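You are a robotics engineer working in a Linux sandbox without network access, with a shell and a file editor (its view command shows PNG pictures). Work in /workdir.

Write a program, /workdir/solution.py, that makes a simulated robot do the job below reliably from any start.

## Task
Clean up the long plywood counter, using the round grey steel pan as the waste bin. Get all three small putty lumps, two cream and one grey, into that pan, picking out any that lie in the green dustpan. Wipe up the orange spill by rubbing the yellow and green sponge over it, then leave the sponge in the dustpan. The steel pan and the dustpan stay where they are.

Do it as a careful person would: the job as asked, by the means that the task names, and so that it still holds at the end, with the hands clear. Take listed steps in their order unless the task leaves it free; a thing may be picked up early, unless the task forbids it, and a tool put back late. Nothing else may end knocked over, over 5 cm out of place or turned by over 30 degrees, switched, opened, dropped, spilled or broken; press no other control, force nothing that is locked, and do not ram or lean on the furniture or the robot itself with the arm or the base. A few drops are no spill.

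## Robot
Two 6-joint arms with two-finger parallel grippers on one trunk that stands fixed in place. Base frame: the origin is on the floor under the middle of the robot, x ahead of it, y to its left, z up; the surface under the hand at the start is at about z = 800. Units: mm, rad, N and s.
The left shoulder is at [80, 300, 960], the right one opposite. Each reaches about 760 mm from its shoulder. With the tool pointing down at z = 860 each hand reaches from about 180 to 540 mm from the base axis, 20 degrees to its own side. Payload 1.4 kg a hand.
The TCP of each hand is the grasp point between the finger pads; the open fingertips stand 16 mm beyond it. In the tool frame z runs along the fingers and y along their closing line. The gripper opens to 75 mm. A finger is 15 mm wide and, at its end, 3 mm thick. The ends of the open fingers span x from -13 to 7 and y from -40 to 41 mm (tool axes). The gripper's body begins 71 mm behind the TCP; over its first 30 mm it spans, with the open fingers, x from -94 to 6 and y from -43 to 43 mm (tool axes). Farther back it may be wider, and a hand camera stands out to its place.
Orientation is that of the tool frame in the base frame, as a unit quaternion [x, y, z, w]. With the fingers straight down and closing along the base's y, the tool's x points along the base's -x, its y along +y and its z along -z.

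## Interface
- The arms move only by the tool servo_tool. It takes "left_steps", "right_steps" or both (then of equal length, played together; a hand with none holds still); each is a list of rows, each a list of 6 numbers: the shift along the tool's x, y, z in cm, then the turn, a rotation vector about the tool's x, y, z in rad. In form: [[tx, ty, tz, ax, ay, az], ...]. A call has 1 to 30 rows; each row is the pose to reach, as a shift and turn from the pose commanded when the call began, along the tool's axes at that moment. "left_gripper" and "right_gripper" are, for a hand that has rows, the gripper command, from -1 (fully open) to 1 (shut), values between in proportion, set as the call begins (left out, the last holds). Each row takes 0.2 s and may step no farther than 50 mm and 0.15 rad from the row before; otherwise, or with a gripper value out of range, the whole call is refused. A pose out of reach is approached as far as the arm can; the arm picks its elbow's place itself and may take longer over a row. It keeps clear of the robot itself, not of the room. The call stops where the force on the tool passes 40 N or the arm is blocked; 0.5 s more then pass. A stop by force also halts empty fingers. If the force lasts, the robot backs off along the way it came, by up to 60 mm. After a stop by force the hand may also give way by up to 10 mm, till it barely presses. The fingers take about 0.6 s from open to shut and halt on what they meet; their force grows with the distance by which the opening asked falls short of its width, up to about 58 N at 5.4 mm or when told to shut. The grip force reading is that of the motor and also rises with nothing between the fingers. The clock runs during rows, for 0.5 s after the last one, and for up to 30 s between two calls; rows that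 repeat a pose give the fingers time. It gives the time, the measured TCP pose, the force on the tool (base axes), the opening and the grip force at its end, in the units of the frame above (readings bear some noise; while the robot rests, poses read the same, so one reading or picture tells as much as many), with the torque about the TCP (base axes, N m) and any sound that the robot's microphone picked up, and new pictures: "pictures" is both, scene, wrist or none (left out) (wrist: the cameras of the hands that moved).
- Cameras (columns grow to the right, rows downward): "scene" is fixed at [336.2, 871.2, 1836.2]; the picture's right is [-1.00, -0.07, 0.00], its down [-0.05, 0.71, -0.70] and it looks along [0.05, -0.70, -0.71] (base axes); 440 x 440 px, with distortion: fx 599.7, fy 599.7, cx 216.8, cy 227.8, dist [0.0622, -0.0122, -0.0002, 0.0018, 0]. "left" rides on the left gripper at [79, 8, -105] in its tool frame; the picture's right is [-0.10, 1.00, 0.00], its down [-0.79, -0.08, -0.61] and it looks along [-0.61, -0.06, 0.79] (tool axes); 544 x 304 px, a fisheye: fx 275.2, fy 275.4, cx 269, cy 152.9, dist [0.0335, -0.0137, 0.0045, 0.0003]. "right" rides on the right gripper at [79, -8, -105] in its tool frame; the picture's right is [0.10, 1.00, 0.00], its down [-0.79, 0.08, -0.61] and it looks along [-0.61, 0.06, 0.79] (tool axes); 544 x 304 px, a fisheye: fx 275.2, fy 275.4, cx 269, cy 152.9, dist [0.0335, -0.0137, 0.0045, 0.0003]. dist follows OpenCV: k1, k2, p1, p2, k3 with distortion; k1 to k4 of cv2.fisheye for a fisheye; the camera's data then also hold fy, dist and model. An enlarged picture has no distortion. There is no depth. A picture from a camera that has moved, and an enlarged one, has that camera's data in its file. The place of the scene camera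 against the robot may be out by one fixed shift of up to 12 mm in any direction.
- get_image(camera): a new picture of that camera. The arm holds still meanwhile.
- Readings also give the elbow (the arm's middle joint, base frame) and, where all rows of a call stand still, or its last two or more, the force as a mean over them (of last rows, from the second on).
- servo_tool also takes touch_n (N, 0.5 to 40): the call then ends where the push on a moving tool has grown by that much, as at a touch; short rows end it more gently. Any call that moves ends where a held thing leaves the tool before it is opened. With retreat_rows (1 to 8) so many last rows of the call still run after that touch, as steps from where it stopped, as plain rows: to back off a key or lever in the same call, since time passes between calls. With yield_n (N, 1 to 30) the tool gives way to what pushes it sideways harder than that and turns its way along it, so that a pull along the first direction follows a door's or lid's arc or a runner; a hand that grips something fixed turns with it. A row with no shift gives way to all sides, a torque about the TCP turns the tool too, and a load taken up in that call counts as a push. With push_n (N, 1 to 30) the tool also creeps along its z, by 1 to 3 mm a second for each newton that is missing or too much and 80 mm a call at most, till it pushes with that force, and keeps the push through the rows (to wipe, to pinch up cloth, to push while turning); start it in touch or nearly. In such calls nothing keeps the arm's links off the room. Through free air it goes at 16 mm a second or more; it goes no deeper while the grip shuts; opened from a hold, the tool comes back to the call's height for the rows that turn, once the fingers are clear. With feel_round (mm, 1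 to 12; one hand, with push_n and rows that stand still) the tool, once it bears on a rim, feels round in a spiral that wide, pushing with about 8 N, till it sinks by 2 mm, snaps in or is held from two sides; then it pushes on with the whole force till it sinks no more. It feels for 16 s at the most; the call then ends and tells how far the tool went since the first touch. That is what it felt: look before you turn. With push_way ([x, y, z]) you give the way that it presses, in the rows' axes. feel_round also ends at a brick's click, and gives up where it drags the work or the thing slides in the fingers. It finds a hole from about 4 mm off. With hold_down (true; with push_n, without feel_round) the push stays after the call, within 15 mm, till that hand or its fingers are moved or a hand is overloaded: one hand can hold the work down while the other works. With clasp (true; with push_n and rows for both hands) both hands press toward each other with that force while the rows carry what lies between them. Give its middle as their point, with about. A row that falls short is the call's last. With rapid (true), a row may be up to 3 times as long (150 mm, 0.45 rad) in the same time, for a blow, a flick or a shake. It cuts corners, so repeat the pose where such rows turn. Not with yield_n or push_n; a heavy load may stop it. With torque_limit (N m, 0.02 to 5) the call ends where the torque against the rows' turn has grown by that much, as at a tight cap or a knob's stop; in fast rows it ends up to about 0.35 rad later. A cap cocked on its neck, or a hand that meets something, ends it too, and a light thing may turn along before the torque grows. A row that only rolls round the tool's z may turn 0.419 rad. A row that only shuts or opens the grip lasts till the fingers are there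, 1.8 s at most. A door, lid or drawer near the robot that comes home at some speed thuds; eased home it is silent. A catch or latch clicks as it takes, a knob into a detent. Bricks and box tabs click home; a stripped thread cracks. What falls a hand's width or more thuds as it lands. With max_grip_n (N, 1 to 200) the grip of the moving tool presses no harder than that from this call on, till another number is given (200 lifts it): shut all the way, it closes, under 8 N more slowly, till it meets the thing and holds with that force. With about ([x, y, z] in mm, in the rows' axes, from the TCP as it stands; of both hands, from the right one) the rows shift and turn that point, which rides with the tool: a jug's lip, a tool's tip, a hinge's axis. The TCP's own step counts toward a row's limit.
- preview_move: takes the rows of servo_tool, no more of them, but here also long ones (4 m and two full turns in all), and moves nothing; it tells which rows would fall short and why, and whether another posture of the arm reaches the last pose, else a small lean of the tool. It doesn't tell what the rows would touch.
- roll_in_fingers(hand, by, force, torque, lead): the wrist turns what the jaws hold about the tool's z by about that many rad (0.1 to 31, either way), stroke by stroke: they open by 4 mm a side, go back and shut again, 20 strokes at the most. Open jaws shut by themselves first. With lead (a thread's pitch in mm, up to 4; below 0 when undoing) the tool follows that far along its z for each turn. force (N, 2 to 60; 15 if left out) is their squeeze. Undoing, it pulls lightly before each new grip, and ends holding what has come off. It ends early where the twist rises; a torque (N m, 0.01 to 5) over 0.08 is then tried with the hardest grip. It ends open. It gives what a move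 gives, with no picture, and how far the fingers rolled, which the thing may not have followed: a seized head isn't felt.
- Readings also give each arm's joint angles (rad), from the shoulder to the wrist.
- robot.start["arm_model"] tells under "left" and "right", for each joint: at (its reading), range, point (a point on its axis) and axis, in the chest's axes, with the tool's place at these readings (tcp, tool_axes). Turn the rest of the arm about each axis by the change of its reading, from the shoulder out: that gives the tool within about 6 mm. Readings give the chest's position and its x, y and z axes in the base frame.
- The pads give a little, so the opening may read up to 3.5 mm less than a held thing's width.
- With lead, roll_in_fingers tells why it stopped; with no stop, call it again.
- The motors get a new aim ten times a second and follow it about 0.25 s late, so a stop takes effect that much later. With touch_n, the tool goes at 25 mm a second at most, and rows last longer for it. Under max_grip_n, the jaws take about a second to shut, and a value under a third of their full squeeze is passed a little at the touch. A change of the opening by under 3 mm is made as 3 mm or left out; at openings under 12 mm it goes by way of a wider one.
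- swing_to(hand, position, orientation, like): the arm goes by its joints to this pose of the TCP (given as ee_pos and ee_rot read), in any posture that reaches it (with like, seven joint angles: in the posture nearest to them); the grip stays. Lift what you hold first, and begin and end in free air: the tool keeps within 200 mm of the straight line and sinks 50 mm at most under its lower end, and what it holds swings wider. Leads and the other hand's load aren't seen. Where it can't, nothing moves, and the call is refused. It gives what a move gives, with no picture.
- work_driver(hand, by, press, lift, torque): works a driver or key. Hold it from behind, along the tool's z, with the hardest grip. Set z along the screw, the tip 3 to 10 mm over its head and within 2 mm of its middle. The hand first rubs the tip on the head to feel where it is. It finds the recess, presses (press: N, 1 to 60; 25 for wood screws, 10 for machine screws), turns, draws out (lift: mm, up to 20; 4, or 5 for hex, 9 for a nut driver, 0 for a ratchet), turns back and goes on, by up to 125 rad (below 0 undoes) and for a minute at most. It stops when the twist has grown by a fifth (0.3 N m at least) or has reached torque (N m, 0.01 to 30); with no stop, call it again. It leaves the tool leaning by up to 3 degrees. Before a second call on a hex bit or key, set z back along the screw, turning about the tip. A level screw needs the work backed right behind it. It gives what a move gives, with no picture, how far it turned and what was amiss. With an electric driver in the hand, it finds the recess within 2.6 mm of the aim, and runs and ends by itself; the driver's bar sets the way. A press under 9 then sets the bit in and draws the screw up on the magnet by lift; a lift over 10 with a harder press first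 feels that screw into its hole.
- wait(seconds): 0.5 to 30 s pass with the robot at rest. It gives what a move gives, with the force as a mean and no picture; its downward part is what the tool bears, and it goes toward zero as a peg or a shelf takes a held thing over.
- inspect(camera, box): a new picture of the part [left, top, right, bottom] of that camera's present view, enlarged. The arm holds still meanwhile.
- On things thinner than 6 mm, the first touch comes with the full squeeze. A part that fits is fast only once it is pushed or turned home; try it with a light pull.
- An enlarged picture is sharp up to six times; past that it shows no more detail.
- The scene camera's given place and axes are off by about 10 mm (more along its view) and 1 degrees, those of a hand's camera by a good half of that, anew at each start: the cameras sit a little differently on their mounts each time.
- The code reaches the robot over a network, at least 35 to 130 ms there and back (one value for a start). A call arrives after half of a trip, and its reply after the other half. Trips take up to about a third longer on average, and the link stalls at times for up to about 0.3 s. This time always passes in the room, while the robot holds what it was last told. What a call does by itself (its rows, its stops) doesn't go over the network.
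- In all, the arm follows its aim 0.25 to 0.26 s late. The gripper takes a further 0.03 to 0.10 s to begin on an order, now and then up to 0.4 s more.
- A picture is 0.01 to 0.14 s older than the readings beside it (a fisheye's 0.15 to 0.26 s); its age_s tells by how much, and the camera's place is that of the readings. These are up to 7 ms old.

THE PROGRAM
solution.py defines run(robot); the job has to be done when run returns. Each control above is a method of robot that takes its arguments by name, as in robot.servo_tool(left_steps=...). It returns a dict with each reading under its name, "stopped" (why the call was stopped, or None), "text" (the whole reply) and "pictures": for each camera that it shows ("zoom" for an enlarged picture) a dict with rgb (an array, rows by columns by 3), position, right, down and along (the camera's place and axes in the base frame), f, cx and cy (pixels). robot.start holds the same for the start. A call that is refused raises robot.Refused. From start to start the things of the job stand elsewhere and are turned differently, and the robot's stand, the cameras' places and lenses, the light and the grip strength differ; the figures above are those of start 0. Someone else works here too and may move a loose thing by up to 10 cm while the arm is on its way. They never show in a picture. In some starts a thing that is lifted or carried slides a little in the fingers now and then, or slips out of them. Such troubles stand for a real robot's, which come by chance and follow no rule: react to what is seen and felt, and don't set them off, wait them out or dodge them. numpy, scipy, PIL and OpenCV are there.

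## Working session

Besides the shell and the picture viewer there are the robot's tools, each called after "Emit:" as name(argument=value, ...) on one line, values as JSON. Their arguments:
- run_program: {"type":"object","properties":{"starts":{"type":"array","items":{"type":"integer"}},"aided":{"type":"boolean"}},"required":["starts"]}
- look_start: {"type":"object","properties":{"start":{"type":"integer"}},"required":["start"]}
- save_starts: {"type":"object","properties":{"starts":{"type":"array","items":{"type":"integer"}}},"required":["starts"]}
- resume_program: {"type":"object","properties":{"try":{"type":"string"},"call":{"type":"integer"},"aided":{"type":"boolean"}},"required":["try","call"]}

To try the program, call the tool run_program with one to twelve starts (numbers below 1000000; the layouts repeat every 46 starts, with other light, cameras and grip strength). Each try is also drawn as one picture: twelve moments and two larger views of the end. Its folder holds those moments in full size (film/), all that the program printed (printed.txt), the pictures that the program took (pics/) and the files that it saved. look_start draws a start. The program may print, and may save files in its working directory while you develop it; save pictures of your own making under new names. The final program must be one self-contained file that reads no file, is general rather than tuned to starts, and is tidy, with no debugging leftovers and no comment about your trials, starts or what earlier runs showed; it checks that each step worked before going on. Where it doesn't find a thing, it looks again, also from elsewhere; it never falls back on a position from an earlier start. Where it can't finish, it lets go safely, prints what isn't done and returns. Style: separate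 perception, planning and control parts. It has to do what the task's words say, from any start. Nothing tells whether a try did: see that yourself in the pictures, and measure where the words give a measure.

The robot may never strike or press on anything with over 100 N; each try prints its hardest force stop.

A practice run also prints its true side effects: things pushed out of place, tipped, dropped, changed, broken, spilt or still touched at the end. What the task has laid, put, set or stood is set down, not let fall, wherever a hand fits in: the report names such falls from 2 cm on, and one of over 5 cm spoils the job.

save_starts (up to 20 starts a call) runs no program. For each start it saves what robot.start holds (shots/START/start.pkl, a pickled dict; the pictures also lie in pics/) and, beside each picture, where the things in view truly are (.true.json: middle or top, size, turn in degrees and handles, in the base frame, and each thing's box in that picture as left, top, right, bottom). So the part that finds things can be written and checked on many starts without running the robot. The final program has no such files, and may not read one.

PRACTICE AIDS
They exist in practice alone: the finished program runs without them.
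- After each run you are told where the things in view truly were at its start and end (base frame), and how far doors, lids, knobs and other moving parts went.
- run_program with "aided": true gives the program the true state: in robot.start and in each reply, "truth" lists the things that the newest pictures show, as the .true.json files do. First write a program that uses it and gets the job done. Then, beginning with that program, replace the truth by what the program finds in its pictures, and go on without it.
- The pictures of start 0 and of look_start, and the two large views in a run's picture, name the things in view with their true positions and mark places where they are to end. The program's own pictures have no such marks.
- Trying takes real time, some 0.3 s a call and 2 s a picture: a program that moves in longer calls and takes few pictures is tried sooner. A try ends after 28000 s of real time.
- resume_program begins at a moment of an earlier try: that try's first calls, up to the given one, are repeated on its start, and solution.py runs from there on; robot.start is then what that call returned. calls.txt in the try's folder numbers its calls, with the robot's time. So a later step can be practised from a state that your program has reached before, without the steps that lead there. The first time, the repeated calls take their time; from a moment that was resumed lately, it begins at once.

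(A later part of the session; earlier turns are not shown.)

```bash
cd /workdir; cat src/a_geometry.py src/b_vision.py
```

```text
"""Clean up a counter: putty lumps into the steel pan, wipe the spill, sponge into the dustpan.

Parts: geometry, perception, planning, control, job.  Units are mm, rad, N and s.
"""
from contextlib import suppress
from dataclasses import dataclass, field, replace
from functools import lru_cache
from itertools import combinations, product, starmap

import cv2
import numpy as np
from scipy import ndimage
from scipy.optimize import least_squares
from scipy.spatial import cKDTree
from scipy.spatial.transform import Rotation

# =====================================================================================
# Geometry: poses, the arm and the hand
# =====================================================================================

TABLE_Z = 800.0
UP = np.array([0.0, 0.0, 1.0])
SIDES = {"left": 1.0, "right": -1.0}
MAX_GAP = 75.0

ARM_BASE = np.array([60.0, 300.0, 960.0])
SHOULDER_OUT, UPPER_ARM, FOREARM, WRIST_LINK, ELBOW_CRANK = 20.0, 264.0, 252.3, 74.0, 0.2405
WRIST_TO_TCP = np.array([44.0, 0.0, 166.3])
JOINT_LOW = np.array([-1.9, -0.6, 0.3, -1.47, -1.4, -1.98])
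JOINT_HIGH = np.array([1.9, 1.9, 2.7, 1.47, 1.4, 1.98])


def turn(rotvec):
    return Rotation.from_rotvec(rotvec).as_matrix()


def rotvec_of(matrix):
    return Rotation.from_matrix(matrix).as_rotvec()


def heading(angle):
    return np.array([np.cos(angle), np.sin(angle), 0.0])


def attitude(yaw=0.0, pitch=0.0, lean=0.0):
    """Fingers down, then leaned along their closing line, pitched forward about it, and yawed."""
    return Rotation.from_euler("xyz", [lean, -pitch, yaw]).as_matrix() @ np.diag([-1.0, 1.0, -1.0])


@dataclass
class Pose:
    p: np.ndarray
    R: np.ndarray

    def __post_init__(self):
        self.p = np.asarray(self.p, float)

    def __matmul__(self, other):
        return Pose(self.p + self.R @ other.p, self.R @ other.R)

    def inverse(self):
        return Pose(-self.R.T @ self.p, self.R.T)

    def apply(self, points):
        return points @ self.R.T + self.p

    def shifted(self, shift):
        return Pose(self.p + shift, self.R)

    def offset_by(self, error):
        """This pose with a shift (error[:3]) and a turn about its origin (error[3:]), in base axes."""
        return Pose(self.p + error[:3], turn(error[3:]) @ self.R)

    def error_to(self, other):
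        return np.r_[other.p - self.p, rotvec_of(other.R @ self.R.T)]


def descend(cost, start, steps, halvings=3):
    """Pattern search: the (cost, values) of a local minimum near the start."""
    values, steps = np.array(start, float), np.array(steps, float)
    least = cost(values)
    for _ in range(halvings + 1):
        for _ in range(12):
            before = values
            for move in np.vstack([np.diag(steps), -np.diag(steps)])[np.r_[steps, steps] > 0]:
                trial = cost(values + move)
                if trial < least:
                    least, values = trial, values + move
            if values is before:
                break
        steps /= 2
    return least, values


def arm_base(side):
    return ARM_BASE * [1.0, SIDES[side], 1.0]


def joints_for(side, pose):
    """Joint angles (swivel, shoulder, elbow, wrist pitch, wrist yaw, roll); beyond reach the arm points at the pose."""
    wrist = pose.p - pose.R @ WRIST_TO_TCP - arm_base(side)
    swivel = np.arctan2(wrist[1], wrist[0])
    out, across, z = heading(swivel), heading(swivel + np.pi / 2), pose.R[:, 2]
    link = np.arctan2(z @ out, z[2]) % (2 * np.pi)
    r = wrist @ out - SHOULDER_OUT - WRIST_LINK * np.sin(link)
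    h = wrist[2] - WRIST_LINK * np.cos(link)
    bend = np.arccos(np.clip((r * r + h * h - UPPER_ARM ** 2 - FOREARM ** 2) / (2 * UPPER_ARM * FOREARM), -1, 0.99))
    shoulder = np.arctan2(r, h) - np.arctan2(FOREARM * np.sin(bend), UPPER_ARM + FOREARM * np.cos(bend))
    elbow = bend + ELBOW_CRANK
    x0 = np.cos(link) * out - np.sin(link) * UP
    roll = np.arctan2(-x0 @ pose.R[:, 1], x0 @ pose.R[:, 0])
    return np.array([swivel, shoulder, elbow, link - shoulder - elbow, np.arcsin(z @ across), roll])


def pose_for(side, joints):
    swivel, shoulder, elbow, pitch, yaw, roll = joints
    out, across = heading(swivel), heading(swivel + np.pi / 2)

    def ray(angle):
        return np.sin(angle) * out + np.cos(angle) * UP

    link = shoulder + elbow + pitch
    wrist = (arm_base(side) + SHOULDER_OUT * out + UPPER_ARM * ray(shoulder)
             + FOREARM * ray(shoulder + elbow - ELBOW_CRANK) + WRIST_LINK * ray(link))
    z = np.cos(yaw) * ray(link) + np.sin(yaw) * across
    x = turn(z * roll) @ ray(link + np.pi / 2)
    R = np.column_stack([x, np.cross(z, x), z])
    return Pose(wrist + R @ WRIST_TO_TCP, R)


def within_reach(side, pose):
    return pose_for(side, np.clip(joints_for(side, pose), JOINT_LOW, JOINT_HIGH))


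def box_corners(xs, ys, zs):
    return np.array(list(product(xs, ys, zs)), float)


def fill_solid(corners, spacing=12.0):
    """Points along every chord of a convex solid: they cover its edges and faces."""
    chords = [np.linspace(a, b, int(np.linalg.norm(b - a) / spacing) + 2) for a, b in combinations(corners, 2)]
    points = np.vstack([corners] + chords)
    return points[np.unique(np.round(points / spacing * 1.5), axis=0, return_index=True)[1]]


def ring(radius, z, count=48):
    return np.array([radius * heading(angle) + z * UP for angle in np.arange(count) * 2 * np.pi / count])


@lru_cache(maxsize=None)
def finger_solids(gap):
    """The two blades and their carriages, as points in tool axes; outlines are (x, z, thickness)."""
    blade = [(7, 16, 3), (-6, 16, 3), (7, -62, 26), (-64, -62, 26)]
    carriage = [(-94, -55, 26), (-52, -44, 20), (8, -62, 26), (8, -85, 26), (-94, -85, 26)]
    return [fill_solid(np.array([(x, sign * (gap / 2 + out), z) for x, z, thick in outline for out in (0, thick)]), spacing)
            for outline, spacing in ((blade, 8.0), (carriage, 16.0)) for sign in (-1, 1)]


HAND_FRAME = fill_solid(box_corners((-96, 11), (-52, 52), (-105, -66)), 16.0)
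HAND_CAMERA = fill_solid(np.vstack([box_corners((66, 91), (-20, 20), (-125, -98)), box_corners([0], [0], (-140, -110))]), 16.0)
HAND_WRIST = np.vstack([ring(65, z, 16) for z in (-130, -160, -190, -220)]) - [44, 0, 0]
HAND_BULK = np.vstack([HAND_FRAME, HAND_CAMERA, HAND_WRIST])


def hand_points(gap):
    return np.vstack(finger_solids(round(gap)) + [HAND_BULK])


# The things' own frames lie in the middle of their undersides, x along their length.

@dataclass(eq=False)
class Thing:
    kind: str
    pose: Pose
    size: np.ndarray
    solids: list
    shell: np.ndarray
    cap: list = field(default_factory=list)

    @property
    def points(self):
        return self.pose.apply(self.shell)

    @property
    def middle(self):
        return self.pose.apply(self.size * UP / 2)

    @property
    def yaw(self):
        return np.arctan2(self.pose.R[1, 0], self.pose.R[0, 0])

    def at(self, pose):
        return replace(self, pose=pose)


def lying(x, y, yaw=0.0, floor=TABLE_Z):
    return Pose([x, y, floor], turn(UP * yaw))


BALL = np.vstack([ring(np.cos(a), np.sin(a), 16) for a in np.linspace(-1.4, 1.4, 7)])


def lump_model(kind, length):
    size = length * np.array([1.0, 0.55, 0.4])
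    shell = (BALL + UP) * size / 2
    return Thing(kind, lying(0, 0), size, [shell], shell)


def sponge_model(width, height):
    block = fill_solid(np.vstack([box_corners((-x, x), (-y, y), (0, height)) for x, y in ((45, width / 2 - 5), (40, width / 2))]))
    top = np.vstack([block * [1, 1, 0] + UP * z for z in (height - 8, height)])
    return Thing("sponge", lying(0, 0), np.array([90.0, width, height]), [block], block, [top])


def pan_model():
    wall = np.vstack([ring(61 + 8 * z / 51, z, 72) for z in np.linspace(0, 51, 8)])
    return Thing("pan", lying(0, 0), np.array([138.0, 138.0, 51.0]), [np.vstack([ring(61, 0), ring(69, 51)])], wall,
                 [ring(69, 51)])


def dustpan_model():
    """Its origin is on its floor where things lie safely; the lip is toward +x and the handle toward -x."""
    side = np.array([(-86, 116, 0), (-86, 116, 58), (-13, 118, 53), (133, 122, 0)], float)
    sides = [side, side * [1, -1, 1]]
    back = np.vstack([box_corners([-86], (-116, 116), (0, 58)), box_corners([-72], (-116, 116), [58])])
    handle = box_corners((-210, -80), (-12, 12), (40, 62))
    shell = np.vstack([fill_solid(part, 7.0) for part in sides + [back, handle]])
    return Thing("dustpan", lying(0, 0), np.array([219.0, 240.0, 58.0]),
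                 [fill_solid(np.vstack(sides), 40.0), fill_solid(handle, 30.0)], shell)


PAN, DUSTPAN = pan_model(), dustpan_model()
SPONGES = [sponge_model(60, 32), sponge_model(32, 60)]  # lying flat, and standing on a long edge
PAN_FLOOR, DUSTPAN_FLOOR = TABLE_Z + 3, TABLE_Z + 4


def in_pan(pan, points, margin=0.0):
    return np.linalg.norm((points - pan.pose.p)[..., :2], axis=-1) < pan.size[0] / 2 - margin


def in_dustpan(dustpan, points, margin=0.0):
    x, y, _ = np.moveaxis(dustpan.pose.inverse().apply(points), -1, 0)
    return (x > margin - 86) & (x < 133 - margin) & (abs(y) < 120 - margin)


# =====================================================================================
# Perception: hand cameras, and where they truly are over the counter
# =====================================================================================

CELL = 2.0
GRID_X, GRID_Y = np.arange(200.0, 900.0, CELL), np.arange(-640.0, 640.0, CELL)
GRID = np.stack(np.meshgrid(GRID_X, GRID_Y, [TABLE_Z], indexing="ij"), -1)[:, :, 0].astype(np.float32)
SURELY_COUNTER = (GRID[..., 0] > 360) & (GRID[..., 0] < 840)
FINGERTIPS = np.array([[7.0, -39.0, 16.0], [7.0, 39.0, 16.0]])
HOME = np.array([397.0, 300.0, 886.0])
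ERROR_SCATTER = np.array([1.2] * 3 + [0.006] * 3)


def blur(image, sigma):
    return cv2.GaussianBlur(np.asarray(image, np.float32), (0, 0), sigma)


def masked_blur(image, weight, sigma):
    return blur(image * weight, sigma) / (blur(weight, sigma) + 1e-6)


def disc(radius):
    return cv2.getStructuringElement(cv2.MORPH_ELLIPSE, (2 * radius + 1, 2 * radius + 1))


def grow(mask, radius):
    return cv2.dilate(mask.astype(np.uint8), disc(radius)) > 0


def shrink(mask, radius):
    return cv2.erode(mask.astype(np.uint8), disc(radius), borderValue=0) > 0


def log_colour(rgb, sigma):
    """Per pixel: log brightness, warmth (red over blue) and greenness."""
    r, g, b = np.moveaxis(np.log(blur(rgb, sigma) + 4), -1, 0)
    return np.stack([(r + g + b) / 3, r - b, g - (r + b) / 2], -1)


def camera_pose(picture):
    u, _, v = np.linalg.svd(np.column_stack([picture["right"], picture["down"], picture["along"]]))
    return Pose(picture["position"], u @ v)


class Lens:
    """A hand camera's fisheye lens."""

    def __init__(self, picture):
        self.focal = np.array([picture["f"], picture["fy"]], np.float32)
        self.centre = np.array([picture["cx"], picture["cy"]], np.float32)
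        self.series = [float(k) for k in picture["dist"]]
        self.shape = picture["rgb"].shape[:2]
        self.rays = self._rays(np.stack(np.meshgrid(*map(np.arange, self.shape[::-1])), -1))

    def _stretch(self, angle):
        square, k = angle * angle, self.series
        return 1 + square * (k[0] + square * (k[1] + square * (k[2] + square * k[3])))

    def project(self, points):
        radius = np.hypot(points[..., 0], points[..., 1]) + 1e-6
        angle = np.minimum(np.arctan2(radius, points[..., 2]), 1.5)
        return points[..., :2] * (angle * self._stretch(angle) / radius)[..., None] * self.focal + self.centre

    def _rays(self, pixels):
        xy = (pixels - self.centre) / self.focal
        radius = angle = np.hypot(xy[..., 0], xy[..., 1]) + 1e-9
        for _ in range(6):
            angle = radius / self._stretch(angle)
        return np.concatenate([xy * (np.sin(angle) / radius)[..., None], np.cos(angle)[..., None]], -1)

    def silhouette(self, solids):
        """Mask of the pixels covered by convex solids, each given as points in camera axes."""
        mask = np.zeros(self.shape, np.uint8)
        for points in solids:
            cv2.fillConvexPoly(mask, cv2.convexHull(np.round(self.project(points)).astype(np.int32)), 1)
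        return mask > 0


def calibrate_mount(lens, given, pictures):
    """The camera's true pose on the hand, from where the open fingertips show in its pictures."""
    colours = [log_colour(picture["rgb"], 0.7) for picture in pictures]
    tips = []
    for tip in FINGERTIPS:
        u, v = lens.project(given.inverse().apply(tip * [0, 1.1, -2.2])).astype(int)
        alike = [np.linalg.norm((c - np.median(c[v - 4:v + 5, u - 4:u + 5], (0, 1)))[..., 1:], axis=-1) < 0.15
                 for c in colours]
        finger = cv2.morphologyEx(np.all(alike, 0).astype(np.uint8), cv2.MORPH_OPEN, np.ones((2, 2), np.uint8))
        tip_u, tip_v = lens.project(given.inverse().apply(tip)).astype(int)
        top, left = tip_v - 40, tip_u - 50
        count, labels, stats, _ = cv2.connectedComponentsWithStats(finger[top:tip_v + 80, left:tip_u + 50])
        if count < 2:
            return None
        rows, columns = np.nonzero(labels == 1 + stats[1:, cv2.CC_STAT_AREA].argmax())
        tips.append([left + columns[rows <= rows.min() + 2].mean(), top + rows.min() - 0.5])

    def misfit(error):
        seen = lens.project(given.offset_by(error).inverse().apply(FINGERTIPS))
        return np.r_[(seen - tips).ravel(), error[:3] / 7, error[3:] / 0.01]

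    fit = least_squares(misfit, np.zeros(6))
    return given.offset_by(fit.x) if np.linalg.norm(fit.fun) < 5 else None


class Eye:
    """A hand's camera; `open` are the pixels that the fingers and their load (solids in tool axes) leave free."""

    def __init__(self, lens, mount, gap, load=()):
        self.lens, self.mount = lens, mount
        solids = finger_solids(round(gap)) + [HAND_FRAME] + list(load)
        self.open = ~grow(lens.silhouette([mount.inverse().apply(solid) for solid in solids]), 4)
        self.open[[0, -1]] = self.open[:, [0, -1]] = False

    def shows(self, hand, points):
        """The share of the points that show with the hand at this pose."""
        pixels = self.lens.project((hand @ self.mount).inverse().apply(points))
        columns, rows = np.clip(pixels, 0, np.subtract(self.lens.shape[::-1], 1)).astype(int).T
        return self.open[rows, columns].mean()


class View:
    """A hand camera's picture.  `error` takes the hand's read pose to its true pose."""

    def __init__(self, side, rgb, eye, read, error):
        self.side, self.read, self.error = side, read, np.array(error, float)
        self.lens, self.mount, self.open, self.causes = eye.lens, eye.mount, eye.open, error_causes(side, read)
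        colour = log_colour(rgb, 1.0)
        ahead = self.ground()[..., 0]
        likely = self.open & (ahead > 300) & (ahead < 800) & (colour[..., 1] > 0.08) & (abs(colour[..., 2]) < 0.09)
        wood = np.median(colour[likely if likely.sum() > 500 else self.open], 0)
        self.light, self.warm, self.green = np.moveaxis(colour - wood, -1, 0)
        self.wood = self.open & (abs(self.warm) < 0.14) & (abs(self.green) < 0.05)
        self.grain = log_colour(rgb, 0.5)[..., 0]

    @property
    def hand(self):
        return self.read.offset_by(self.error)

    @property
    def camera(self):
        return self.hand @ self.mount

    def project(self, points):
        camera = self.camera
        return self.lens.project((points - camera.p.astype(points.dtype)) @ camera.R.astype(points.dtype))

    def ground(self):
        """For each pixel, where its ray meets the plane of the counter."""
        camera = self.camera
        rays = self.lens.rays @ camera.R.T
        return camera.p + rays * ((TABLE_Z - camera.p[2]) / np.minimum(rays[..., 2], -0.05))[..., None]

    def sample(self, points, *images):
        """The images' values where a 2-D array of points shows; zero outside the picture."""
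        pixels = self.project(points).astype(np.float32)
        return [cv2.remap(np.asarray(image, np.float32), pixels, None, cv2.INTER_LINEAR) for image in images]

    def footprint(self, points):
        """The length that one pixel spans on the counter at these points."""
        offset = points - self.camera.p.astype(points.dtype)
        return (offset * offset).sum(-1) / abs(offset[..., 2]) / self.lens.focal[0]

    def texture(self, sigma):
        """The wood's grain laid out on the counter's grid, and a weight for each cell."""
        grain, wood = self.sample(GRID, self.grain, shrink(self.wood, 2))
        size = self.footprint(GRID)
        valid = ((wood > 0.99) & (size < 4.5)).astype(np.float32)
        detail = masked_blur(grain, valid, 1.0) - masked_blur(grain, valid, 6.0)
        detail = 0.05 * np.tanh(detail / 0.05) * valid
        weight = valid * np.minimum(1, (1.5 / size) ** 2) * np.clip(2 * blur(valid, 2.5) - 1, 0, 1)
        return (blur(detail, sigma) if sigma else detail), weight

    def texture_jacobian(self, pattern, cells):
        """How the laid-out texture at these cells changes with `error`."""
        gx, gy = (g[cells] for g in np.gradient(pattern, CELL))
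        ray = GRID[cells] - self.camera.p
        slide = np.column_stack([gx, gy, -(gx * ray[:, 0] + gy * ray[:, 1]) / ray[:, 2]])
        return np.hstack([slide, np.cross(GRID[cells] - self.hand.p, slide)])


def error_causes(side, read):
    """The hand's error at this pose for a typical amount of each cause: offsets of the joints, the stand and the mount."""
    def sway(pose):
        joints = joints_for(side, pose)
        return np.column_stack([pose_for(side, joints).error_to(pose_for(side, joints + step)) for step in 0.02 * np.eye(6)])

    home = Pose(HOME * [1, SIDES[side], 1], attitude())
    joints = sway(read) - sway(home) * np.repeat([[1], [0]], 3, 0)
    stretch = np.kron(np.eye(6, 3), 0.009 * (read.p - home.p))
    return np.hstack([joints, stretch, np.diag([1.3] * 3 + [0.008] * 3), np.kron(np.diag([1.2, 0.006]), read.R)])


def error_covariance(views):
    causes = np.vstack([np.kron([view.side == side for side in SIDES], view.causes) for view in views])
    return causes @ causes.T + np.diag(np.tile(ERROR_SCATTER ** 2, len(views)))


class Misreading:
    """Tells one hand's error in advance at any pose, from the views in which it was measured."""

    def __init__(self, side):
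        self.side, self.causes, self.errors = side, [], []

    def add(self, view):
        self.causes.append(view.causes / ERROR_SCATTER[:, None])
        self.errors.append(view.error / ERROR_SCATTER)

    def at(self, read):
        if not self.causes:
            return np.zeros(6)
        causes, errors = np.vstack(self.causes), np.concatenate(self.errors)
        return error_causes(self.side, read) @ np.linalg.solve(causes.T @ causes + np.eye(causes.shape[1]), causes.T @ errors)


def likeness(a, b, weight):
    return (weight * a * b).sum() / np.sqrt((weight * a * a).sum() * (weight * b * b).sum() + 1e-12)


def local_likeness(a, b, weight, sigma=8):
    aa, ab, bb = (blur(weight * x, sigma) for x in (a * a, a * b, b * b))
    return ab / np.sqrt(aa * bb + 1e-12)


class Counter:
    """A map of the counter's grain, against which the hands' true poses are measured."""

    GRAIN_NOISE = 0.06
    GOOD_MATCH = 0.55

    def __init__(self, views):
        groups = [[view for view in views if view.side == side] for side in SIDES]
        for group in groups:
            self._adjust(group, (5, 5, 4, 3, 3, 2, 2, 1))
        self._adjust(views, (4, 3, 2, 1, 1, 0, 0))
        layers = [view.texture(0) for view in views]
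        total = sum(weight for _, weight in layers)
        summed = sum(detail * weight for detail, weight in layers)
        agreed = sum(weight * local_likeness(detail, (summed - detail * weight) / (total - weight + 0.05), weight)
                     for detail, weight in layers)
        self.pattern, agreement = summed / (total + 0.05), agreed / (total + 0.05)
        wood, seen = np.sum([view.sample(GRID, view.wood, view.open) for view in views], axis=(0, 3))
        wooden = GRID_X[ndimage.binary_opening(wood > 0.55 * (seen + 1), np.ones(9))]
        self.front, self.back = wooden.min(initial=380.0), wooden.max(initial=780.0)
        self.known = np.clip(2 * total, 0, 1) * (agreement > 0.3) * self.holds(GRID, 6)

    def holds(self, points, margin=0.0):
        x, y = points[..., 0], points[..., 1]
        return (x > self.front + margin) & (x < self.back - margin) & (abs(y) < GRID_Y[-1] - margin)

    def locate(self, view):
        """Correct the view's error so that its grain matches the map; tells how well.  If poorly, the error is kept."""
        guess = view.error.copy()
        prior = np.diag([1 / 5.0 ** 2] * 3 + [1 / 0.02 ** 2] * 3)
        for sigma in (5, 4, 3, 2, 2, 1, 1, 0, 0):
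            detail, weight = view.texture(sigma)
            pattern = blur(self.pattern, sigma) if sigma else self.pattern
            weight = weight * self.known
            cells = weight > 0.02
            miss = (detail - pattern)[cells]
            jacobian = view.texture_jacobian(pattern, cells)
            weighted = jacobian.T * (weight[cells] / (1 + (miss * (1 + sigma / 2) / 0.02) ** 2) / self.GRAIN_NOISE ** 2)
            view.error += np.linalg.solve(weighted @ jacobian + prior, weighted @ miss - prior @ (view.error - guess))
        match = likeness(detail, pattern, weight) if cells.sum() > 2000 else 0.0
        if match < self.GOOD_MATCH:
            view.error = guess
        return match

    def _adjust(self, views, sigmas):
        """Correct all the views' errors together, so that the grain they show coincides."""
        prior = np.linalg.inv(error_covariance(views))
        sparse = np.zeros(SURELY_COUNTER.shape, bool)
        sparse[::2, ::2] = SURELY_COUNTER[::2, ::2]
        for sigma in sigmas:
            details, weights = map(np.array, zip(*[view.texture(sigma) for view in views]))
            mean = (details * weights).sum(0) / (weights.sum(0) + 1e-6)
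            scale = 0.02 / (1 + sigma / 2)
            weights = weights / (1 + ((details - mean) / scale) ** 2)
            cells = sparse & ((weights > 0.02).sum(0) > 1)
            total = weights.sum(0)[cells]
            mean = (details * weights).sum(0) / (weights.sum(0) + 1e-6)
            hessian, gradient, coupling = np.zeros_like(prior), [], []
            for i, view in enumerate(views):
                jacobian = view.texture_jacobian(mean, cells)
                weighted = jacobian * weights[i][cells, None]
                hessian[6 * i:6 * i + 6, 6 * i:6 * i + 6] = weighted.T @ jacobian
                gradient.append(weighted.T @ (details[i] - mean)[cells])
                coupling.append(weighted / np.sqrt(total)[:, None])
            coupling = np.hstack(coupling)
            trust = 1 / (self.GRAIN_NOISE / 2) ** 2
            errors = np.concatenate([view.error for view in views])
            step = np.linalg.solve(trust * (hessian - coupling.T @ coupling) + prior,
                                   trust * np.concatenate(gradient) - prior @ errors)
            for view, change in zip(views, step.reshape(-1, 6)):
                view.error += change
```

```bash
cd /workdir; cat src/c_scene.py
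```

```text
# =====================================================================================
# Perception: the things on the counter
# =====================================================================================

MAP, MAP_CELL = GRID[::2, ::2], 2 * CELL
LOOKS = {"dustpan": ["green or black"], "pan": ["steel"], "sponge": ["yellow", "scourer or yellow"],
         "cream lump": ["cream"], "grey lump": ["grey", "dull"]}
LOOKS_IN_SHADE = {**LOOKS, "cream lump": ["cream", "putty"]}
TRACE, SPECK = 0.25, 0.09
NOTHING = np.zeros((0, 3))


def cell_of(point):
    return tuple(np.clip(np.round((point - MAP[0, 0])[:2] / MAP_CELL).astype(int), 0, np.subtract(MAP.shape[:2], 1)))


def apart(a, b):
    return np.linalg.norm((a.pose.p - b.pose.p)[:2])


def has_moved(before, now):
    """Whether a plan made for the thing as it lay before no longer fits it."""
    return apart(before, now) > 12 or abs(np.sin(now.yaw - before.yaw)) * now.size[0] > 14


def distance_to(points, enough):
    """For each cell of the map, how far the nearest of the points is from it, seen from above."""
    return cKDTree(points[:, :2]).query(MAP[..., :2], distance_upper_bound=enough)[0]


def ramp(values, zero, one):
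    return np.clip((values - zero) / (one - zero), 0, 1)


def tint(view, name):
    """Per pixel, how much it has the named look: about 1 where it does and 0 on bare wood."""
    light, warm, green = view.light, view.warm, view.green
    leafy, plain = ramp(green, 0.08, 0.2), ramp(abs(green), 0.16, 0.08)
    black = ramp(light, -0.4, -0.7) * ramp(warm, 0, -0.08)
    putty = shrink(plain > 0.5, 2) * ramp(light, -0.85, -0.6)
    recipes = {
        "green or black": lambda: np.maximum(leafy * ramp(warm, 0.15, 0), black),
        "scourer or yellow": lambda: leafy * np.maximum(ramp(warm, -0.35, -0.42), ramp(warm, -0.15, 0)),
        "yellow": lambda: ramp(green, 0.08, 0.16) * ramp(warm, 0, 0.2),
        "steel": lambda: plain * np.clip(-warm / 0.2, -0.5, 1.3) * ramp(light, -1.2, -0.8),
        "cream": lambda: plain * np.clip(-warm / 0.18, 0, 1.1) * ramp(light, -0.35, 0.25),
        "putty": lambda: putty * np.clip(-warm / 0.12, -0.5, 2.0),
        "grey": lambda: putty * np.clip(-warm / 0.12, -0.5, 1.2) * ramp(light, 0.25, -0.1),
        "dull": lambda: putty * np.clip((0.3 * (masked_blur(light, view.wood, 20) - light) - warm) / 0.14, -0.7, 1.6),
        "orange": lambda: plain * ramp(light, -0.6, -0.3) * np.clip(warm / 0.4, -0.3, 1.2),
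        "black": lambda: black,
        "not wood": lambda: np.max([ramp(warm, -0.13, -0.2), ramp(green, -0.025, -0.055), leafy, black], 0),
    }
    return recipes[name]().astype(np.float32)


def outline(view, pose, solids):
    to_camera = view.camera.inverse() @ pose
    return view.lens.silhouette([to_camera.apply(solid) for solid in solids])


def faces(view, thing):
    """The masks of the thing's body and, if it has one, of its top."""
    whole = outline(view, thing.pose, thing.solids)
    if not thing.cap:
        return [whole]
    cap = outline(view, thing.pose, thing.cap)
    return [whole & ~cap, cap]


def covered(view, things, margin):
    """Mask of the pixels that the things cover, with a margin in mm."""
    mask = np.zeros(view.lens.shape, bool)
    for thing in things:
        mask |= grow(outline(view, thing.pose, thing.solids), int(margin / view.footprint(thing.middle)) + 1)
    return mask


def hidden(view, points):
    """Mask of the pixels behind a dense cloud of points."""
    pixels = np.round(view.project(points)).astype(int)
    columns, rows = pixels[((pixels >= 0) & (pixels < view.lens.shape[::-1])).all(1)].T
    mask = np.zeros(view.lens.shape, bool)
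    mask[rows, columns] = True
    return shrink(grow(mask, 6), 4)


def laid_out(views, images, usable, z):
    """The images' mean over the views on the map's cells at this height, and its weight."""
    points = MAP + (UP * (z - TABLE_Z)).astype(np.float32)
    summed, total = np.zeros((2,) + MAP.shape[:2], np.float32)
    for view, image, mask in zip(views, images, usable):
        values, seen = view.sample(points, image, mask)
        weight = (seen > 0.99) * np.minimum(1, (1.5 / view.footprint(points)) ** 2)
        summed, total = summed + values * weight, total + weight
    return summed / (total + 1e-6), total


class Finder:
    """Finds things of one kind in some views, by fitting their outlines to their tint."""

    def __init__(self, looks, views, usable):
        self.views, self.usable = views, usable
        self.tints = [np.dstack([tint(view, name) for name in looks]) for view in views]

    def search(self, thing, where, count, resize=False, hints=()):
        """The likeliest places of the thing among the map's cells `where`, as (contrast, thing), best first."""
        centre = Pose(np.median(thing.solids[0], 0) * [1, 1, 0], np.eye(3))
        turns = np.radians({"pan": [0], "dustpan": (0, 180)}.get(thing.kind, (0, 90)))
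        seeds = [seed @ centre @ lying(0, 0, angle, 0) @ centre.inverse() for seed in self._seeds(thing, where)[:count] for angle in turns]
        fits = [self.fit(thing.at(seed), resize) for seed in seeds + list(hints)]
        found = []
        for contrast, fit in sorted([(self.contrast(fit), fit) for fit in fits], key=lambda entry: -entry[0]):
            if where[cell_of(fit.pose.p)] and all(apart(fit, other) > 0.8 * other.size[0] for _, other in found):
                found.append((contrast, fit))
        return found

    def _seeds(self, thing, where):
        """The poses at which the thing's footprint stands out on the map, best first."""
        mean, weight = laid_out(self.views, [image.mean(-1) for image in self.tints], self.usable, TABLE_Z + 0.6 * thing.size[2])
        weight = np.minimum(weight, 0.5)
        half = int(np.linalg.norm(thing.shell[:, :2], axis=1).max() / MAP_CELL) + 6
        yaws = np.radians({"pan": [0], "dustpan": range(0, 360, 10)}.get(thing.kind, range(0, 180, 30)))

        def average(mask):
            kernel = mask.astype(np.float32) / mask.sum()
            summed, total = (cv2.filter2D(image, -1, kernel, borderType=cv2.BORDER_CONSTANT) for image in (mean * weight, weight))
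            return summed / (total + 0.03)

        responses = []
        for yaw in yaws:
            inside = np.zeros((2 * half + 1,) * 2, np.uint8)
            for solid in thing.solids:
                cells = (solid @ turn(UP * yaw).T)[:, 1::-1] / MAP_CELL + half
                cv2.fillConvexPoly(inside, cv2.convexHull(np.round(cells).astype(np.int32)), 1)
            responses.append(average(inside) - average(grow(inside, 4) & ~grow(inside, 1)))
        response, best = np.where(where, np.max(responses, 0), -1), np.argmax(responses, 0)
        peaks = np.argwhere((response == ndimage.maximum_filter(response, half)) & (response > 0.03))
        return [lying(*MAP[cell][:2], yaws[best[cell]], thing.pose.p[2]) for cell in sorted(map(tuple, peaks), key=lambda cell: -response[cell])]

    def _sights(self, thing):
        """For each view that shows the thing: its index, a weight, the tints on each of its faces and those round it."""
        for i, (view, image, usable) in enumerate(zip(self.views, self.tints, self.usable)):
            size, masks = view.footprint(thing.middle), faces(view, thing)
            whole = np.any(masks, 0)
            around = grow(whole, int(np.clip(12 / size, 4, 14))) & ~grow(whole, 1) & usable
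            area = (whole & usable).sum()
            if min(area, around.sum()) > 20:
                weight = min(1, 1.5 / size) ** 2 * min(1, 1.5 * area * size ** 2 / thing.size[:2].prod())
                yield i, weight, [image[mask & usable] for mask in masks], image[around]

    def contrast(self, thing):
        """How well the thing stands out all round where it is put: about 1 at best, 0 where it is not or does not show."""
        summed, total = 0.0, 0.1
        for _, weight, parts, around in self._sights(thing):
            on = max(part.mean() for part in parts if len(part) > 10)
            summed, total = summed + weight * (on - np.percentile(around.mean(1), 65)), total + weight
        return summed / total

    def is_flat(self, thing):
        """Whether it is a mere mark on the counter: then the views agree better at the counter's level than above it."""
        patch = np.stack(np.meshgrid(np.arange(-30.0, 31), np.arange(-30.0, 31), [0.0]), -1)[:, :, 0]
        middle = np.linalg.norm(patch, axis=-1) < 18
        sizes = [view.footprint(thing.middle) for view in self.views]

        def agreement(height):
            layers = []
            for i in np.argsort(sizes):
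                grain, seen = self.views[i].sample(patch + thing.pose.p + UP * height, self.views[i].grain, self.usable[i])
                seen = seen > 0.99
                if sizes[i] < 2.5 and seen[middle].mean() > 0.7:
                    layers.append((masked_blur(grain, seen, 1.5) - masked_blur(grain, seen, 6), seen & middle))
            return np.mean([likeness(a, b, u & v) for (a, u), (b, v) in combinations(layers[:4], 2)] or [np.nan])

        return agreement(0) - agreement(10) > 0.22

    def fit(self, thing, resize=False):
        """The thing shifted, turned and perhaps resized so that its outline parts the tints best."""
        for step in (8.0, 4.0, 2.0):
            layers = []
            for i, weight, parts, around in self._sights(thing):
                view, off = self.views[i], around.mean(0)
                scale = self.usable[i] * np.float32(weight * view.footprint(thing.middle) ** 2 / thing.size[:2].prod())
                lifts = [np.maximum(part.mean(0) - off, 0.1) if len(part) else 0 * off for part in parts]
                layers.append((view, [(self.tints[i] - off - lift / 2) @ lift * scale for lift in lifts]))

            def varied(x, y, yaw, growth, start=thing):
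                model = lump_model(start.kind, np.clip(start.size[0] + growth, 40, 80)) if resize else start
                return model.at(lying(*(start.pose.p[:2] + [x, y]), start.yaw + yaw, start.pose.p[2]))

            def misfit(change, layers=layers):
                trial = varied(*change)
                return 5e-5 * np.hypot(*change[:2]) - sum(gain[mask].sum() for view, gains in layers
                                                          for gain, mask in zip(gains, faces(view, trial)))

            swing = 0 if thing.kind == "pan" else min(0.4, 2 * step / thing.size[0])
            thing = varied(*descend(misfit, np.zeros(4), (step, step, swing, step * resize), 2)[1])
        return thing


def find_clutter(views, counter, known):
    """Points that fill whatever else is on the counter: the places where no view shows bare wood, and thin black things."""
    ground = MAP[::2, ::2]
    voxels = ground[:, :, None] + (np.arange(MAP_CELL, 150, 2 * MAP_CELL)[:, None] * UP).astype(np.float32)
    flat = voxels.reshape(len(voxels), -1, 3)
    usable = [view.open & ~covered(view, known, 14) for view in views]
    full, empty = np.zeros((2,) + voxels.shape[:3], np.float32)
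    for view, mask in zip(views, usable):
        backdrop = ~counter.holds(view.ground()) & (view.light > -0.25) & (view.warm < 0)
        foreign, seen = (values.reshape(full.shape) for values in view.sample(flat, blur(tint(view, "not wood") * ~backdrop, 1.0), mask))
        weight = (seen > 0.99) * np.minimum(1, 3.0 / view.footprint(ground))[..., None]
        full, empty = full + weight * (foreign > 0.4), empty + weight * (foreign <= 0.4)
    taken = (full > 1.5) & (empty < 0.3 * full)
    black, _ = laid_out(views, [tint(view, "black") for view in views], usable, TABLE_Z + MAP_CELL)
    taken[..., 0] |= grow(black > 0.4, 1)[::2, ::2]
    labels, _ = ndimage.label(taken & counter.holds(voxels, 6), np.ones((3, 3, 3)))
    parts = [voxels[box][labels[box] == i + 1] for i, box in enumerate(ndimage.find_objects(labels)) if box[2].start == 0]
    return np.vstack([NOTHING] + [part for part in parts if np.ptp(part[:, :2], axis=0).max() > 95])


def find_spill(views, counter, known, earlier, specks):
    """The map's cells that are stained orange: the largest patch or, where a spill was seen earlier, any trace of that."""
    usable = [view.open & ~covered(view, known, 10) for view in views]
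    mean, weight = laid_out(views, [tint(view, "orange") for view in views], usable, TABLE_Z)
    seen = (weight > 0.1) & counter.holds(MAP, 6)
    stain = masked_blur(mean, seen, 1.0)
    if len(earlier):
        distance = distance_to(earlier, 70)
        around = seen & (distance < 70)
        excess = stain - (np.percentile(stain[around], 40) if around.any() else 0)
        stained = around & (excess > np.where(distance < 20, TRACE, 0.5))
        if specks:
            stained |= grow(seen & (distance < 8) & (stain - masked_blur(mean, seen, 5.0) > SPECK), 1)
    else:
        labels, _ = ndimage.label(seen & (stain > 0.5))
        stained = labels == 1 + np.bincount(labels.ravel(), minlength=2)[1:].argmax()
    return MAP[stained] if stained.sum() >= 5 else NOTHING


class Scene:
    """What is known of the things on the counter.  `lumps` are those not in the pan yet, `binned` those put there."""

    LUMPS = {"cream lump": (2, 58.0), "grey lump": (1, 36.0)}
    LIKELY = {"dustpan": 0.45, "pan": 0.45, "sponge": 0.33, "cream lump": 0.25, "grey lump": 0.12}
    LIKELY_IN_SHADE = {**LIKELY, "cream lump": 0.14, "grey lump": 0.07}
    SURE = {"cream lump": 0.4, "grey lump": 0.5}

    def __init__(self, counter):
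        self.counter = counter
        self.area = self.free = counter.holds(MAP, 10) & (MAP[..., 0] < counter.back - 30) & (abs(MAP[..., 1]) < 500)
        self.pan = self.dustpan = self.sponge = None
        self.lumps, self.binned, self.missed, self.marks = [], [], [], []
        self.spill = self.first_spill = self.clutter = NOTHING

    @property
    def things(self):
        return [thing for thing in [self.pan, self.dustpan, self.sponge] + self.lumps + self.binned if thing]

    def lumps_out(self, kind):
        return self.LUMPS[kind][0] - sum(lump.kind == kind for lump in self.binned)

    def unseen(self):
        """The names of the things of the job whose place is not known."""
        known = {"pan": self.pan, "dustpan": self.dustpan, "sponge": self.sponge, "spill": len(self.first_spill)}
        known.update({kind: sum(lump.kind == kind for lump in self.lumps) >= self.lumps_out(kind) for kind in self.LUMPS})
        return [name for name, thing in known.items() if not thing]

    def lumps_binned(self):
        return not self.lumps and all(self.lumps_out(kind) <= 0 for kind in self.LUMPS)

    def spill_gone(self):
        return len(self.first_spill) > 0 and len(self.spill) == 0

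    def sponge_stowed(self):
        return bool(self.sponge and self.dustpan and in_dustpan(self.dustpan, self.sponge.pose.p, 35))

    def misses_at(self, thing):
        return sum(apart(thing, other) < 20 for other in self.missed)

    def take(self, thing):
        self.lumps = [lump for lump in self.lumps if lump is not thing]
        if thing is self.sponge:
            self.sponge = None

    def lay(self, thing):
        """Note a thing that has left the fingers."""
        if thing.kind == "sponge":
            self.sponge = thing
        elif self.pan and in_pan(self.pan, thing.middle, 15):
            self.binned.append(thing)

    def update(self, views):
        """Find everything afresh."""
        self.dustpan = self._find(views, [DUSTPAN], self.dustpan, [])
        self.pan = self._find(views, [PAN], self.pan, [self.dustpan])
        self.sponge = self._find(views, SPONGES, self.sponge, [])
        known = [thing for thing in (self.dustpan, self.pan, self.sponge) if thing]
        self.update_spill(views)
        self.clutter = find_clutter(views, self.counter, known)
        walls = np.vstack([self.clutter] + [thing.points for thing in known])
        self.free = self.area & (distance_to(walls[walls[:, 2] < TABLE_Z + 60], 20) > 12)
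        self.lumps, self.marks = [], []
        if self.pan:
            self.free &= ~in_pan(self.pan, MAP)
            for kind in self.LUMPS:
                self._find_lumps(views, kind)

    def update_spill(self, views, specks=False):
        known = [thing for thing in (self.dustpan, self.pan, self.sponge) if thing]
        self.spill = find_spill(views, self.counter, known, self.first_spill, specks)
        if len(self.first_spill) == 0:
            self.first_spill = self.spill

    def find_again(self, thing, view):
        """The thing as this view shows it: where it was, unless it shows much better nearby; None if it does not show."""
        finder = self._finder([view], thing, [self.pan, self.sponge] + self.lumps, LOOKS_IN_SHADE)
        seen = finder.fit(thing)
        contrast = finder.contrast(seen)
        if contrast < 0.7:
            near = (self.free if thing.kind in self.LUMPS else self.area) & (distance_to(thing.pose.p[None], 120) < 120)
            best = max(finder.search(thing, near, 2), key=self._trust, default=None)
            if best and self._trust(best) > max(contrast + 0.2, 0.4):
                contrast, seen = best
        return self.on_floor(seen) if contrast > self.LIKELY_IN_SHADE[thing.kind] else None

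    def on_floor(self, thing):
        """The thing lying on the counter or, where that is under it, in the dustpan."""
        inside = thing.kind not in ("pan", "dustpan") and self.dustpan and in_dustpan(self.dustpan, thing.pose.p)
        return thing.at(lying(*thing.pose.p[:2], thing.yaw, DUSTPAN_FLOOR if inside else TABLE_Z))

    def best_fit(self, view, guesses):
        """Of some guesses at how one thing lies, the one that the view bears out best, fitted to it."""
        finder = self._finder([view], guesses[0], [])
        return max(map(finder.fit, guesses), key=finder.contrast)

    def _trust(self, find):
        """A find's contrast; that of a lump counts for less where a try has missed or the counter bears a flat mark."""
        contrast, thing = find
        doubts = sum(apart(thing, other) < 20 for other in self.missed + self.marks)
        return contrast * 0.55 ** (doubts if thing.kind in self.LUMPS else 0)

    def _finder(self, views, thing, others, looks=LOOKS):
        """A finder for the thing that leaves out what lies beside the counter and what other things hide."""
        others = [other for other in others if other and other is not thing]
        clutter = self.clutter if thing.kind in self.LUMPS else NOTHING
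        usable = [view.open & (thing.kind == "sponge" or self.counter.holds(view.ground(), 2))
                  & ~covered(view, others, 7) & ~hidden(view, clutter) for view in views]
        return Finder(looks[thing.kind], views, usable)

    def _find(self, views, models, before, others):
        """The one thing of a kind, in whichever of its ways of lying it shows best."""
        finder, found = self._finder(views, models[0], others), []
        hints = [lying(*before.pose.p[:2], before.yaw)] if before else []
        for model in models:
            found += finder.search(model, self.area & self.counter.holds(MAP, model.size[1] / 4), 3, hints=hints)
        contrast, thing = max(found, key=lambda entry: entry[0], default=(0, None))
        return self.on_floor(thing) if contrast > self.LIKELY[models[0].kind] else None

    def _find_lumps(self, views, kind):
        """As many lumps as are still out, and any other that shows plainly."""
        count, length = self.LUMPS[kind]
        model = lump_model(kind, length)
        finder = self._finder(views, model, [self.pan, self.sponge] + self.lumps)
        likely = [find for find in finder.search(model, self.free, 8, count > 1) if find[0] > self.LIKELY[kind]]
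        self.marks += [lump for contrast, lump in likely if contrast < self.SURE[kind] and finder.is_flat(lump)]
        likely.sort(key=self._trust, reverse=True)
        self.lumps += [self.on_floor(find[1]) for rank, find in enumerate(likely[:count])
                       if rank < self.lumps_out(kind) or self._trust(find) > self.SURE[kind]]
```

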